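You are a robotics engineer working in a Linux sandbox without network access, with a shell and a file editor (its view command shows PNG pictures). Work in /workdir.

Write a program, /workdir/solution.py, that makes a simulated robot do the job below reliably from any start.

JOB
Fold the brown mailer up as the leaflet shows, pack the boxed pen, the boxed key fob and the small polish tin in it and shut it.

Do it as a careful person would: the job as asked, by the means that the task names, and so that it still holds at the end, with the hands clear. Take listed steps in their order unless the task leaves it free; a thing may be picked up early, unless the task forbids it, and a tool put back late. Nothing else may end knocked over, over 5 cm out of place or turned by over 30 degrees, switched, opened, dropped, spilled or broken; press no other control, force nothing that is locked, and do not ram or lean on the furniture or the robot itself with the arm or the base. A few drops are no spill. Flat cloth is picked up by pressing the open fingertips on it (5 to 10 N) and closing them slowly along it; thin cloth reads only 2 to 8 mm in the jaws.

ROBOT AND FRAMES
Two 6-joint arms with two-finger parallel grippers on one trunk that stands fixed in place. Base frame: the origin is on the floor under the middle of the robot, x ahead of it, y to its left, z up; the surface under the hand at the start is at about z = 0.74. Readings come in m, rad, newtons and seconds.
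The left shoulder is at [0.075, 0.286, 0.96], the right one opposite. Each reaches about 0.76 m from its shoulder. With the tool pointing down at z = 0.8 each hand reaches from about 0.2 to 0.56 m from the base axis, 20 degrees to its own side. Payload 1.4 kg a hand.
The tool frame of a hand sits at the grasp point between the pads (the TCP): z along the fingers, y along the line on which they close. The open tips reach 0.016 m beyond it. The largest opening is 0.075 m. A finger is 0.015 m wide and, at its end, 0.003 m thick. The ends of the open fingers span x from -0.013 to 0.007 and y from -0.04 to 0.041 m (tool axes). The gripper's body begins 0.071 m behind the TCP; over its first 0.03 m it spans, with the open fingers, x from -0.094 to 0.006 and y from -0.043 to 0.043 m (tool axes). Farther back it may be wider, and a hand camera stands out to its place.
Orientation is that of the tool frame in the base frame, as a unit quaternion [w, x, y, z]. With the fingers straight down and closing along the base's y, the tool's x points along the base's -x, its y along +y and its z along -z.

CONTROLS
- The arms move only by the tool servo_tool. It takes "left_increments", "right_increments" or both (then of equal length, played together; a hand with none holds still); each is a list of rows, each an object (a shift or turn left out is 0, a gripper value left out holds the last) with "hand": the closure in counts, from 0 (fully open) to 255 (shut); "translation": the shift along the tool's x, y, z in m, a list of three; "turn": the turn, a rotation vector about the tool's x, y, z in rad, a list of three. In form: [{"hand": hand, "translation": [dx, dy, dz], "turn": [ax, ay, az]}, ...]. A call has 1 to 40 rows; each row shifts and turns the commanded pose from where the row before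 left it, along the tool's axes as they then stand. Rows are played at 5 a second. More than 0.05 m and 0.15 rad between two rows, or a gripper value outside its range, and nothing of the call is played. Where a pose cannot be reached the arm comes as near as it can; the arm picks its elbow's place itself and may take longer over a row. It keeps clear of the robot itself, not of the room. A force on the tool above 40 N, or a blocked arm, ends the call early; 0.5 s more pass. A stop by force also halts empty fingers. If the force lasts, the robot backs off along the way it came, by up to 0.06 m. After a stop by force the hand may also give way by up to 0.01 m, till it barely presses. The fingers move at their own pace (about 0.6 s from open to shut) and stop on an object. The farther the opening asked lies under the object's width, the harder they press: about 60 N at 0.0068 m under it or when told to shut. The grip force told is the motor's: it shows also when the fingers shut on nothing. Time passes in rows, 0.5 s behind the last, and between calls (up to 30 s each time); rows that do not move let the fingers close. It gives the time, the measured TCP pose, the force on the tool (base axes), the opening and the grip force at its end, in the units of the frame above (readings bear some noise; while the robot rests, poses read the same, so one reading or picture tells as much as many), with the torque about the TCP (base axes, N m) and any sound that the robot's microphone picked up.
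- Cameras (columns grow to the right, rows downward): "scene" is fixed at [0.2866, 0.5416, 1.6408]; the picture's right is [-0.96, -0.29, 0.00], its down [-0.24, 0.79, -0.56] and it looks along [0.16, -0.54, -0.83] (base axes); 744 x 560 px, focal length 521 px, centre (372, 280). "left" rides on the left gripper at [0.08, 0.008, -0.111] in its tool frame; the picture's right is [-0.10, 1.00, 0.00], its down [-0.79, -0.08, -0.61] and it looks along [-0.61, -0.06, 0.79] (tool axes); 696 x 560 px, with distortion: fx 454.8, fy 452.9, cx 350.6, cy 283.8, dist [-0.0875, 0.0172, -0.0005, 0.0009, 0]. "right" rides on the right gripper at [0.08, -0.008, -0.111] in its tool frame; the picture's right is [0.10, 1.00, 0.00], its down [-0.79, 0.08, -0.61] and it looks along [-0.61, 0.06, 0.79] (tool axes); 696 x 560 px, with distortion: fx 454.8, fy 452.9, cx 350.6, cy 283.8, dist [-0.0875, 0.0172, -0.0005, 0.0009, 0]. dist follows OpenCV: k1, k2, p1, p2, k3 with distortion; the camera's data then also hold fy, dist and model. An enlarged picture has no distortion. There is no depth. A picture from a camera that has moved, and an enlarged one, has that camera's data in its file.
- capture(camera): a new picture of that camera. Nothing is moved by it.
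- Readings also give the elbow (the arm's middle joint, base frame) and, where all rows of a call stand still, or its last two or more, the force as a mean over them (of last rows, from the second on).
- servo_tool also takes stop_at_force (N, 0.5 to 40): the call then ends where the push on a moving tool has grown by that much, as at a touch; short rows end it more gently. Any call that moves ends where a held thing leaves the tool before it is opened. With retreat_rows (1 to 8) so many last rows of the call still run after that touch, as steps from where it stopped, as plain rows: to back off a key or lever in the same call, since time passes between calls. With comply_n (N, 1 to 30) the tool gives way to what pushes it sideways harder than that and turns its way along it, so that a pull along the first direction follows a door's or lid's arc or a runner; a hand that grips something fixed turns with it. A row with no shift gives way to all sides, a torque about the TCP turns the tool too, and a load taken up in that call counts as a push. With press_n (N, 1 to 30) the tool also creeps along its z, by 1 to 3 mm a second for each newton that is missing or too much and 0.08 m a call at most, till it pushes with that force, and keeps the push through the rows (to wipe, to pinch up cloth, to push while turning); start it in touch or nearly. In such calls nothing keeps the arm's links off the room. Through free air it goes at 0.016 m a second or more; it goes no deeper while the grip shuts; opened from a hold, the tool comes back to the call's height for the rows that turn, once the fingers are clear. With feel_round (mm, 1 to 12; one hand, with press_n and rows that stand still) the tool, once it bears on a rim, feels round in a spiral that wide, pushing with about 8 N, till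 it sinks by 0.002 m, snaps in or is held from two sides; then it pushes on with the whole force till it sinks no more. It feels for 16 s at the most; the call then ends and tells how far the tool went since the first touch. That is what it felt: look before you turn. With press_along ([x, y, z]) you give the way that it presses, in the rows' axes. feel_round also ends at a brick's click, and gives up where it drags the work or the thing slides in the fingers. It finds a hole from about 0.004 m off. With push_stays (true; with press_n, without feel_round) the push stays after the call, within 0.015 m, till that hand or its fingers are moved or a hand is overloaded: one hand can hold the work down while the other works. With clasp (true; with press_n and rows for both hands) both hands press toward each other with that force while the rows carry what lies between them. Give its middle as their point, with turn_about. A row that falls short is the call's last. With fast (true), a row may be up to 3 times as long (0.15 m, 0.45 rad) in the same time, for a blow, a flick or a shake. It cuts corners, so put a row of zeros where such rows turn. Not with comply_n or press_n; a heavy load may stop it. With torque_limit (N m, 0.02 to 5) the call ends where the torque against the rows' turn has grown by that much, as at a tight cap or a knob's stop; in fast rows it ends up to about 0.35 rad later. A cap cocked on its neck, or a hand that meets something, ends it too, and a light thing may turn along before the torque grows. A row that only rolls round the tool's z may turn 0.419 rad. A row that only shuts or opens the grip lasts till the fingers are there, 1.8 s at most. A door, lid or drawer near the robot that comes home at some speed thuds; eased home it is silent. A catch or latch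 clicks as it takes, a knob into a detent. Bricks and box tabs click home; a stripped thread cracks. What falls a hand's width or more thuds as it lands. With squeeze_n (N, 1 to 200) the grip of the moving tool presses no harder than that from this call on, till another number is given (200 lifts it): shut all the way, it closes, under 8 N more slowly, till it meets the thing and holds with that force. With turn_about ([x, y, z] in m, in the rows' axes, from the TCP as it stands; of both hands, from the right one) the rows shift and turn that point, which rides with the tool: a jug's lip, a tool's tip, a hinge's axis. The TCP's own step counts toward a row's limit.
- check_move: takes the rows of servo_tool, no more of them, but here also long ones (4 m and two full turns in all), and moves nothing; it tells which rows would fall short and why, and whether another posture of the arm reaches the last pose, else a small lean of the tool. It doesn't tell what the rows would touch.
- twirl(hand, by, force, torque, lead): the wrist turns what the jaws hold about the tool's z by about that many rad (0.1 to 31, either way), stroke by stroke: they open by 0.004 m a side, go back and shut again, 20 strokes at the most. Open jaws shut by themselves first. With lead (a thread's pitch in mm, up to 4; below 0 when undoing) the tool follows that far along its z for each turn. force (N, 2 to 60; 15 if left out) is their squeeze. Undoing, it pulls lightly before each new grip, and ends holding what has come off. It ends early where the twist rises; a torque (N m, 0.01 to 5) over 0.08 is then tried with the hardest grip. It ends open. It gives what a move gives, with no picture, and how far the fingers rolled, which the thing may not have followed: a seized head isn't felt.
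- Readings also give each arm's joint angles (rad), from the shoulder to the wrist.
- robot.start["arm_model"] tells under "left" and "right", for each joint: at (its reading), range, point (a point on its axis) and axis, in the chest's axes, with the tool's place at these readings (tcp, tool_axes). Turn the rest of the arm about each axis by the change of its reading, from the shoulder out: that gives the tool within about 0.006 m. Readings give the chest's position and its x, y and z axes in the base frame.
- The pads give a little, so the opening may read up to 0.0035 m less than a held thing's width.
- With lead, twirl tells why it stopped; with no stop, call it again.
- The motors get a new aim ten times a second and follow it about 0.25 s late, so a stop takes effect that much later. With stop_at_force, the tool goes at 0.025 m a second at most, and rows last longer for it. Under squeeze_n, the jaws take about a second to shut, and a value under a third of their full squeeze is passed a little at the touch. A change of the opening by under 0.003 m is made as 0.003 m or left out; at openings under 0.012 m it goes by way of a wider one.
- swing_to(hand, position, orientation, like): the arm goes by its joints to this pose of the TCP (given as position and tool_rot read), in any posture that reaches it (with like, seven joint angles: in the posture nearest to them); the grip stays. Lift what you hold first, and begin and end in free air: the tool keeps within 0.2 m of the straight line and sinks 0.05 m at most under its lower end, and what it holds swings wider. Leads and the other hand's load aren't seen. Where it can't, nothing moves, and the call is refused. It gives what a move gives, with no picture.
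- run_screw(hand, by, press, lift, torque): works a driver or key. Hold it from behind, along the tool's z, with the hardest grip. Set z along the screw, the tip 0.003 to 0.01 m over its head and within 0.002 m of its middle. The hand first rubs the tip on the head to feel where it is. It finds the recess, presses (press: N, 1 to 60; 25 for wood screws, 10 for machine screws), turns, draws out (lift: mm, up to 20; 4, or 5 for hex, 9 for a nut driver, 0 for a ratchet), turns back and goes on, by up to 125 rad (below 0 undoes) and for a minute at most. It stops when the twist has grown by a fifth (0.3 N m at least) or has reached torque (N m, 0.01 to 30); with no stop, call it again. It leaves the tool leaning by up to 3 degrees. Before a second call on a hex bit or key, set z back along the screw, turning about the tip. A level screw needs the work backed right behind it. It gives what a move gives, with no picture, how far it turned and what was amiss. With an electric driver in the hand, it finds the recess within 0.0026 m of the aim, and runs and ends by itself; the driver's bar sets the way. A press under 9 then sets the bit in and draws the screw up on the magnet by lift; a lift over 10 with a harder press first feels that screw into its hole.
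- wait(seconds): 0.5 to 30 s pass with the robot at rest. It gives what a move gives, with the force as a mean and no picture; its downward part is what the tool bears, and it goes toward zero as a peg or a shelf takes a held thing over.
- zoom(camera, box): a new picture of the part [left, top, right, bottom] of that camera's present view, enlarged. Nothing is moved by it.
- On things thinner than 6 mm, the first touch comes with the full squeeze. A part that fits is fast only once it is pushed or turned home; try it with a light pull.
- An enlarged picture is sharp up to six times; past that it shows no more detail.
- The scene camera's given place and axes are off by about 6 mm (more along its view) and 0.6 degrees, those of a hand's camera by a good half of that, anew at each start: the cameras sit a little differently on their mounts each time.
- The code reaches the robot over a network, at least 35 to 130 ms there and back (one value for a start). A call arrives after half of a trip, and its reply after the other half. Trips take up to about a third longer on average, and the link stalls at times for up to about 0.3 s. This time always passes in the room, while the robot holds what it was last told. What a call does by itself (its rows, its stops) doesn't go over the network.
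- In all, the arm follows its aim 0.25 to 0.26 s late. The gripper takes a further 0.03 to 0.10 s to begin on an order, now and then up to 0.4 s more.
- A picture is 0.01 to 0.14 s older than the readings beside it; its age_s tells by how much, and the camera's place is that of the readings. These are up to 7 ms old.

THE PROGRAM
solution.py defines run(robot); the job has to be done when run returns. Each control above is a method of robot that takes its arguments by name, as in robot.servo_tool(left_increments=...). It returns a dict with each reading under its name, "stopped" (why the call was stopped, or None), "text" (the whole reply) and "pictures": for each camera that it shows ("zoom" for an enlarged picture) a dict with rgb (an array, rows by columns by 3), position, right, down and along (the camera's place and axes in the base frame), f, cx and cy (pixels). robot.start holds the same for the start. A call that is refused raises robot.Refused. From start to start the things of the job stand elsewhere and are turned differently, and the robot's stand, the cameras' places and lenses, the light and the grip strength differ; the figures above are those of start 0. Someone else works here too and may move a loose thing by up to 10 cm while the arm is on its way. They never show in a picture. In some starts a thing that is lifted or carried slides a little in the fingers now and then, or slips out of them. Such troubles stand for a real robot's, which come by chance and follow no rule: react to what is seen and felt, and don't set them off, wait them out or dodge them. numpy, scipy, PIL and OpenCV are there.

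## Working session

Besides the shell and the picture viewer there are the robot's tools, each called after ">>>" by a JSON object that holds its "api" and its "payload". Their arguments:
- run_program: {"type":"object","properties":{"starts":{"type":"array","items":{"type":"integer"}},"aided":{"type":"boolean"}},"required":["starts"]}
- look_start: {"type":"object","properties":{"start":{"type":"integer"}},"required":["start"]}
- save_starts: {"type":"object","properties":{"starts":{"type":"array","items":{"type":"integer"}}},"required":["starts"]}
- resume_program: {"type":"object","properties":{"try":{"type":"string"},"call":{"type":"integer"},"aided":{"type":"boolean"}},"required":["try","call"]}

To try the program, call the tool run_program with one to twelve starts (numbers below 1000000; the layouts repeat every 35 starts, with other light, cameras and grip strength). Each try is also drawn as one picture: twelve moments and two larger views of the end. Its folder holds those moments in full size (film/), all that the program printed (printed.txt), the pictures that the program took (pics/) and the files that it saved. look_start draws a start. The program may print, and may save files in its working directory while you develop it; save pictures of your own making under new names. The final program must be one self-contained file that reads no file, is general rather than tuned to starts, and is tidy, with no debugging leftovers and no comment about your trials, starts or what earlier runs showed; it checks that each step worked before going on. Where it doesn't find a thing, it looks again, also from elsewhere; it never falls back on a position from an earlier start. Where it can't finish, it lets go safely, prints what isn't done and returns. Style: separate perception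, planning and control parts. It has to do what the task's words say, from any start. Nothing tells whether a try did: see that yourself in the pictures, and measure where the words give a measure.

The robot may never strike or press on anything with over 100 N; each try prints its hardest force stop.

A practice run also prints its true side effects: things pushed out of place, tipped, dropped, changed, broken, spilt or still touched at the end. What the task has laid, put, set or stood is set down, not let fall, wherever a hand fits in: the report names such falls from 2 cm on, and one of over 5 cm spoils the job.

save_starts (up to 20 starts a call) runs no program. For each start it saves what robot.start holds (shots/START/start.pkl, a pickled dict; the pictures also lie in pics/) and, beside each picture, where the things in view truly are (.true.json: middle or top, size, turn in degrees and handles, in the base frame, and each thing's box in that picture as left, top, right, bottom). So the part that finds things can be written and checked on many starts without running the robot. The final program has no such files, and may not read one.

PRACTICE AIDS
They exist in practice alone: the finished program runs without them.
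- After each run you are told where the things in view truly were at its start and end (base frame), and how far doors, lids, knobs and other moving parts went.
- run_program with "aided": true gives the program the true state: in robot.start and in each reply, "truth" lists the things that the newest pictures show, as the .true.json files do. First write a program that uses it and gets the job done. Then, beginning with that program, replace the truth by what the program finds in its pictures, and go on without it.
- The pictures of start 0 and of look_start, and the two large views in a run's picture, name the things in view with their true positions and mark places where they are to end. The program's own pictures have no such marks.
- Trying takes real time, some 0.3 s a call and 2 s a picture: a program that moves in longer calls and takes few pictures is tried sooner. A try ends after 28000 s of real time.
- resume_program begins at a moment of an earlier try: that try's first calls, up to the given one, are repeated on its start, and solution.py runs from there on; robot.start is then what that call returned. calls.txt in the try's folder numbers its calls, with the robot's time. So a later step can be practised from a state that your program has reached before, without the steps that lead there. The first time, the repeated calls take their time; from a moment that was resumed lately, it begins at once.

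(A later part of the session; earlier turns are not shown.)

View /tmp/ends108.png

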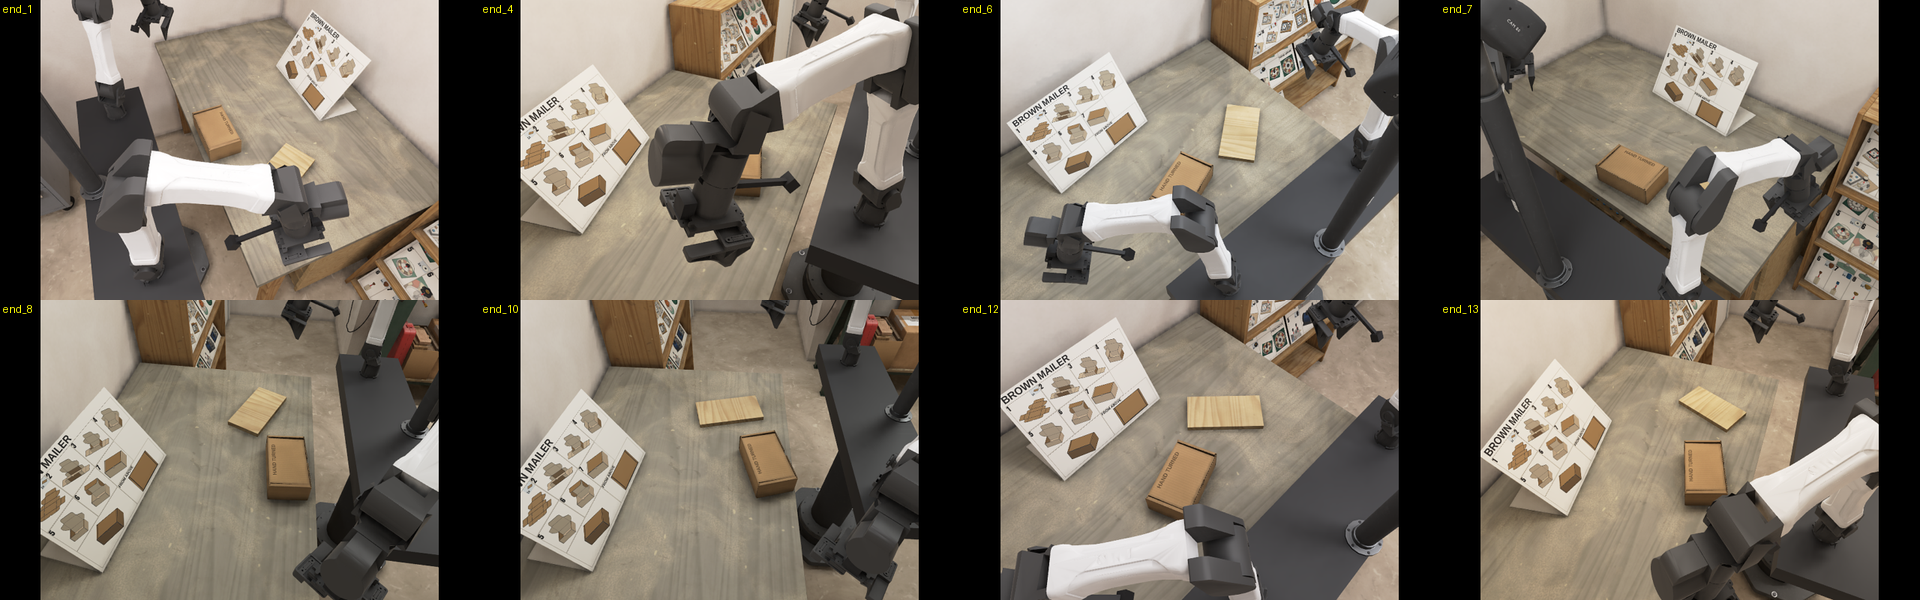

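View /workdir/runs/108_start4/film.png

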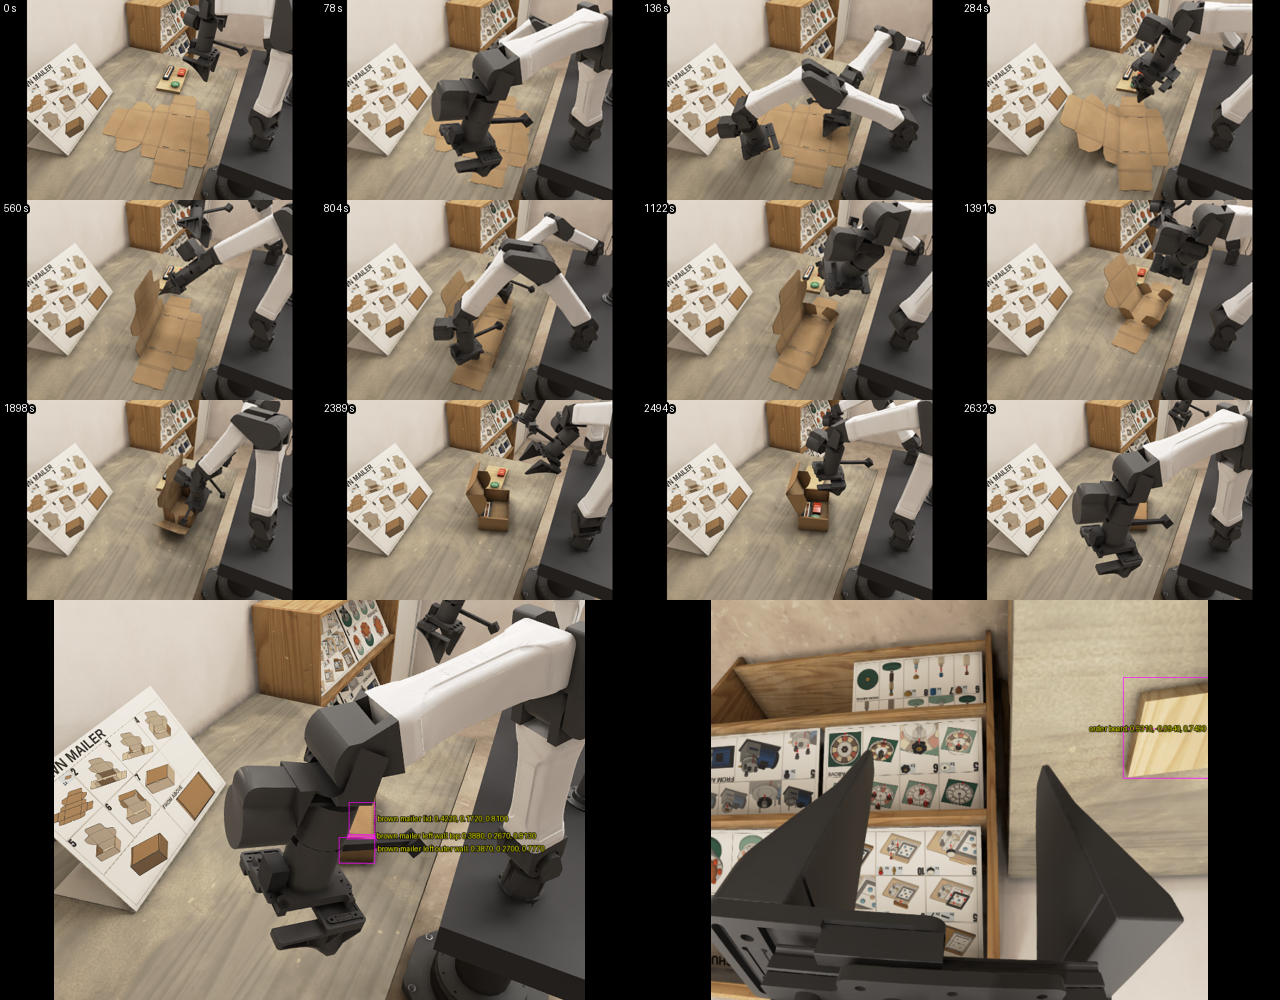

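View /workdir/runs/108_start7/film.png

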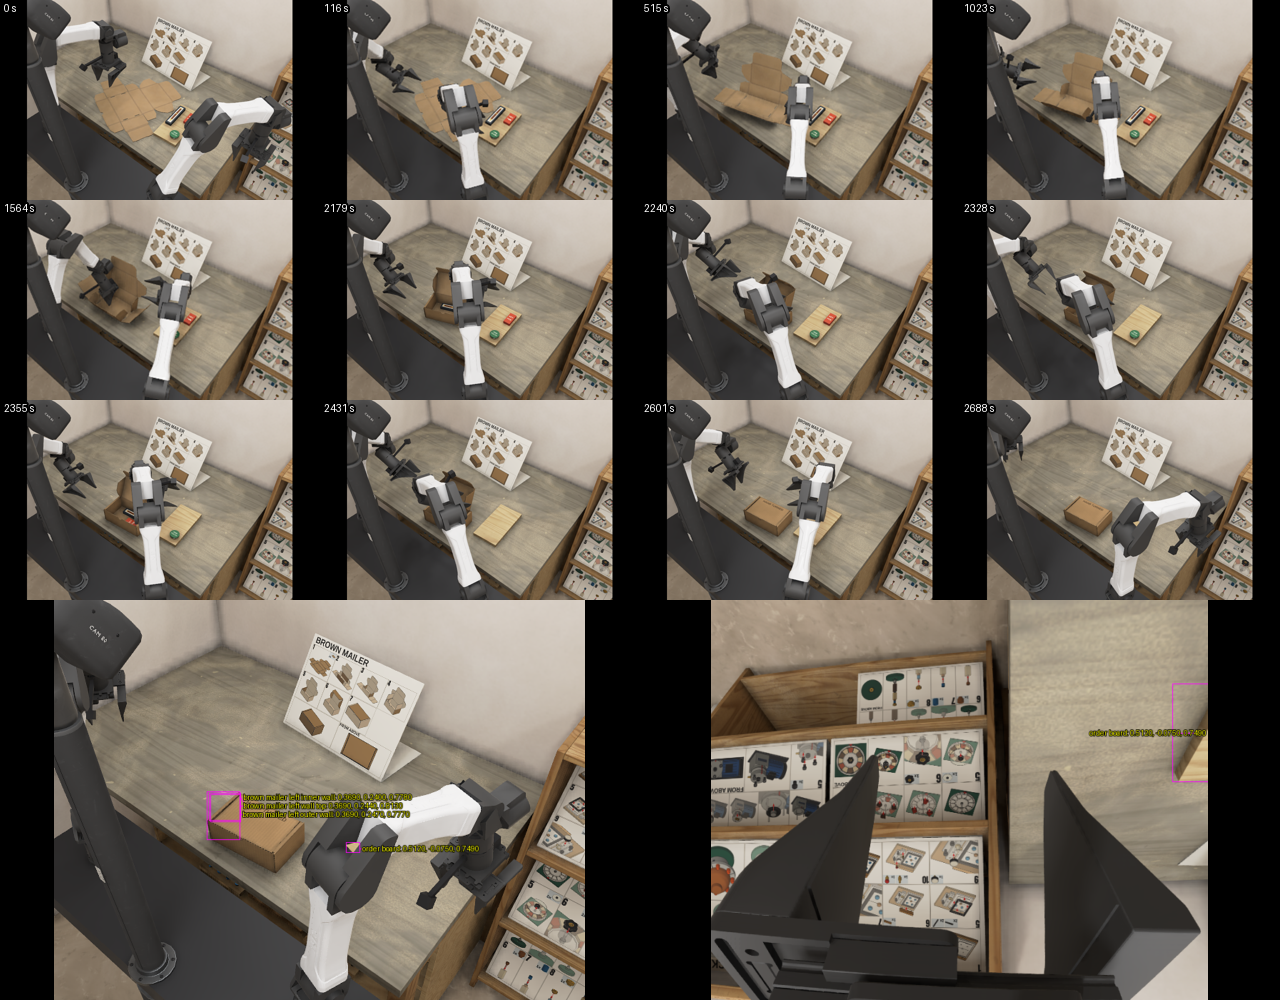

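```bash
cd /workdir; for s in 3 14; do echo "== $s"; cat runs/108_start$s/printed.txt; done
```

```text
== 3
Stopped: could not roll the right inner wall over; the arms find no way. Not done: roll the right inner wall over, roll the left inner wall over, fold the right lid wing, fold the left lid wing, fold the tuck flap, pack the pen, pack the fob, pack the tin, tuck the flap in, shut the lid fully.
== 14
Stopped: could not fold up the back wall. Not done: fold up the back wall, lift the front wall, fold up the front wall, fold in the right back ear, fold in the right front ear, fold in the left back ear, fold in the left front ear, fold up the right wall, fold up the left wall, roll the right inner wall over, roll the left inner wall over, fold the right lid wing, fold the left lid wing, fold the tuck flap, pack the pen, pack the fob, pack the tin, tuck the flap in, shut the lid fully.
```

```bash
cd /workdir; python3 - <<'E'
import glob,os,time
for d in sorted(glob.glob('runs/10[3-8]_start*'),key=lambda p:(int(p.split('/')[1].split('_')[0]),p)):
    fs=[f for f in glob.glob(d+'/**',recursive=True) if os.path.isfile(f)]
    if not fs: continue
    t=[os.path.getmtime(f) for f in fs]
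    c=d+'/calls.txt'
    n=sum(1 for _ in open(c)) if os.path.exists(c) else 0
    print(d,time.strftime('%H:%M',time.gmtime(min(t))),time.strftime('%H:%M',time.gmtime(max(t))),'calls',n,'pics',len(glob.glob(d+'/pics/*.png')))
E
nproc; ls -l --time-style=full-iso solution.py snap | tail -n 8
```

```text
runs/103_start11 00:00 09:22 calls 1167 pics 36
runs/104_start11 00:00 09:45 calls 1132 pics 16
runs/105_start11 00:00 09:52 calls 846 pics 6
runs/106_start11 00:00 10:28 calls 1476 pics 186
runs/107_start23 00:00 12:27 calls 1440 pics 308
runs/107_start24 00:00 11:31 calls 24 pics 12
runs/107_start25 00:00 11:33 calls 63 pics 32
runs/107_start26 00:00 12:18 calls 1191 pics 241
runs/107_start27 00:00 12:15 calls 1236 pics 268
runs/107_start28 00:00 12:18 calls 1268 pics 270
runs/107_start29 00:00 12:16 calls 1118 pics 275
runs/107_start30 00:00 12:04 calls 932 pics 203
runs/107_start31 00:00 11:33 calls 62 pics 32
runs/107_start32 00:00 12:17 calls 1163 pics 252
runs/107_start33 00:00 12:16 calls 1212 pics 264
runs/107_start34 00:00 12:15 calls 1204 pics 285
runs/108_start1 00:00 12:56 calls 1462 pics 352
runs/108_start10 00:00 12:56 calls 1385 pics 294
runs/108_start12 00:00 12:56 calls 1176 pics 249
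runs/108_start13 00:00 12:56 calls 1199 pics 253
runs/108_start14 00:00 13:09 calls 233 pics 60
runs/108_start3 00:00 13:36 calls 1007 pics 256
runs/108_start4 00:00 12:56 calls 1354 pics 293
runs/108_start6 00:00 12:56 calls 1355 pics 290
runs/108_start7 00:00 12:56 calls 1413 pics 360
runs/108_start8 00:00 12:56 calls 1332 pics 318
2
drwxr-xr-x 4 agent agent   4096 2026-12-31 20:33:11.163456588 +0000 31203311
drwxr-xr-x 4 agent agent   4096 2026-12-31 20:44:24.618855977 +0000 31204424
drwxr-xr-x 4 agent agent   4096 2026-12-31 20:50:09.568675547 +0000 31205009
drwxr-xr-x 4 agent agent   4096 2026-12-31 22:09:09.192650123 +0000 31220909
drwxr-xr-x 4 agent agent   4096 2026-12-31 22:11:08.839184911 +0000 31221108
drwxr-xr-x 4 agent agent   4096 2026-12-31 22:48:27.822607848 +0000 31224827
drwxr-xr-x 4 agent agent   4096 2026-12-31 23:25:07.215270494 +0000 31232507
-rw-r--r-- 1 agent agent 143592 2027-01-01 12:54:21.783250786 +0000 sol107.py
```

```bash
cd /workdir; for d in $(ls -d runs/9[5-9]_* runs/10[0-8]_* 2>/dev/null); do echo "$d sol=$(stat -c %y $d/solution.py | cut -c12-16) born=$(stat -c %w $d | cut -c12-16) dirm=$(stat -c %y $d | cut -c12-16) film=$(stat -c %z $d/film.png 2>/dev/null | cut -c12-16) calls=$(wc -l < $d/calls.txt) pics=$(ls $d/pics/*.png 2>/dev/null | wc -l)"; done
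```

```text
runs/100_start11 sol=05:41 born=05:41 dirm=05:59 film=05:59 calls=977 pics=11
runs/101_start11 sol=06:01 born=06:01 dirm=06:04 film=06:04 calls=798 pics=3
runs/102_start11 sol=06:05 born=06:05 dirm=06:09 film=06:09 calls=846 pics=14
runs/103_start11 sol=08:39 born=08:39 dirm=09:23 film=09:23 calls=1167 pics=36
runs/104_start11 sol=09:25 born=09:25 dirm=09:46 film=09:46 calls=1132 pics=16
runs/105_start11 sol=09:47 born=09:47 dirm=09:52 film=09:52 calls=846 pics=6
runs/106_start11 sol=09:54 born=09:54 dirm=10:29 film=10:29 calls=1476 pics=186
runs/107_start23 sol=11:31 born=11:31 dirm=12:28 film=12:28 calls=1440 pics=308
runs/107_start24 sol=11:31 born=11:31 dirm=11:31 film=11:31 calls=24 pics=12
runs/107_start25 sol=11:31 born=11:31 dirm=11:33 film=11:33 calls=63 pics=32
runs/107_start26 sol=11:31 born=11:31 dirm=12:19 film=12:19 calls=1191 pics=241
runs/107_start27 sol=11:31 born=11:31 dirm=12:16 film=12:16 calls=1236 pics=268
runs/107_start28 sol=11:31 born=11:31 dirm=12:19 film=12:19 calls=1268 pics=270
runs/107_start29 sol=11:31 born=11:31 dirm=12:17 film=12:17 calls=1118 pics=275
runs/107_start30 sol=11:31 born=11:31 dirm=12:04 film=12:04 calls=932 pics=203
runs/107_start31 sol=11:31 born=11:31 dirm=11:33 film=11:33 calls=62 pics=32
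runs/107_start32 sol=11:31 born=11:31 dirm=12:18 film=12:18 calls=1163 pics=252
runs/107_start33 sol=11:31 born=11:31 dirm=12:16 film=12:16 calls=1212 pics=264
runs/107_start34 sol=11:31 born=11:31 dirm=12:15 film=12:15 calls=1204 pics=285
runs/108_start1 sol=12:56 born=12:56 dirm=13:49 film=13:49 calls=1462 pics=352
runs/108_start10 sol=12:56 born=12:56 dirm=13:44 film=13:44 calls=1385 pics=294
runs/108_start12 sol=12:56 born=12:56 dirm=13:37 film=13:37 calls=1176 pics=249
runs/108_start13 sol=12:56 born=12:56 dirm=13:38 film=13:38 calls=1199 pics=253
runs/108_start14 sol=12:56 born=12:56 dirm=13:10 film=13:10 calls=233 pics=60
runs/108_start3 sol=12:56 born=12:56 dirm=13:36 film=13:36 calls=1007 pics=256
runs/108_start4 sol=12:56 born=12:56 dirm=13:47 film=13:47 calls=1354 pics=293
runs/108_start6 sol=12:56 born=12:56 dirm=13:47 film=13:47 calls=1355 pics=290
runs/108_start7 sol=12:56 born=12:56 dirm=13:48 film=13:48 calls=1413 pics=360
runs/108_start8 sol=12:56 born=12:56 dirm=13:44 film=13:44 calls=1332 pics=318
```

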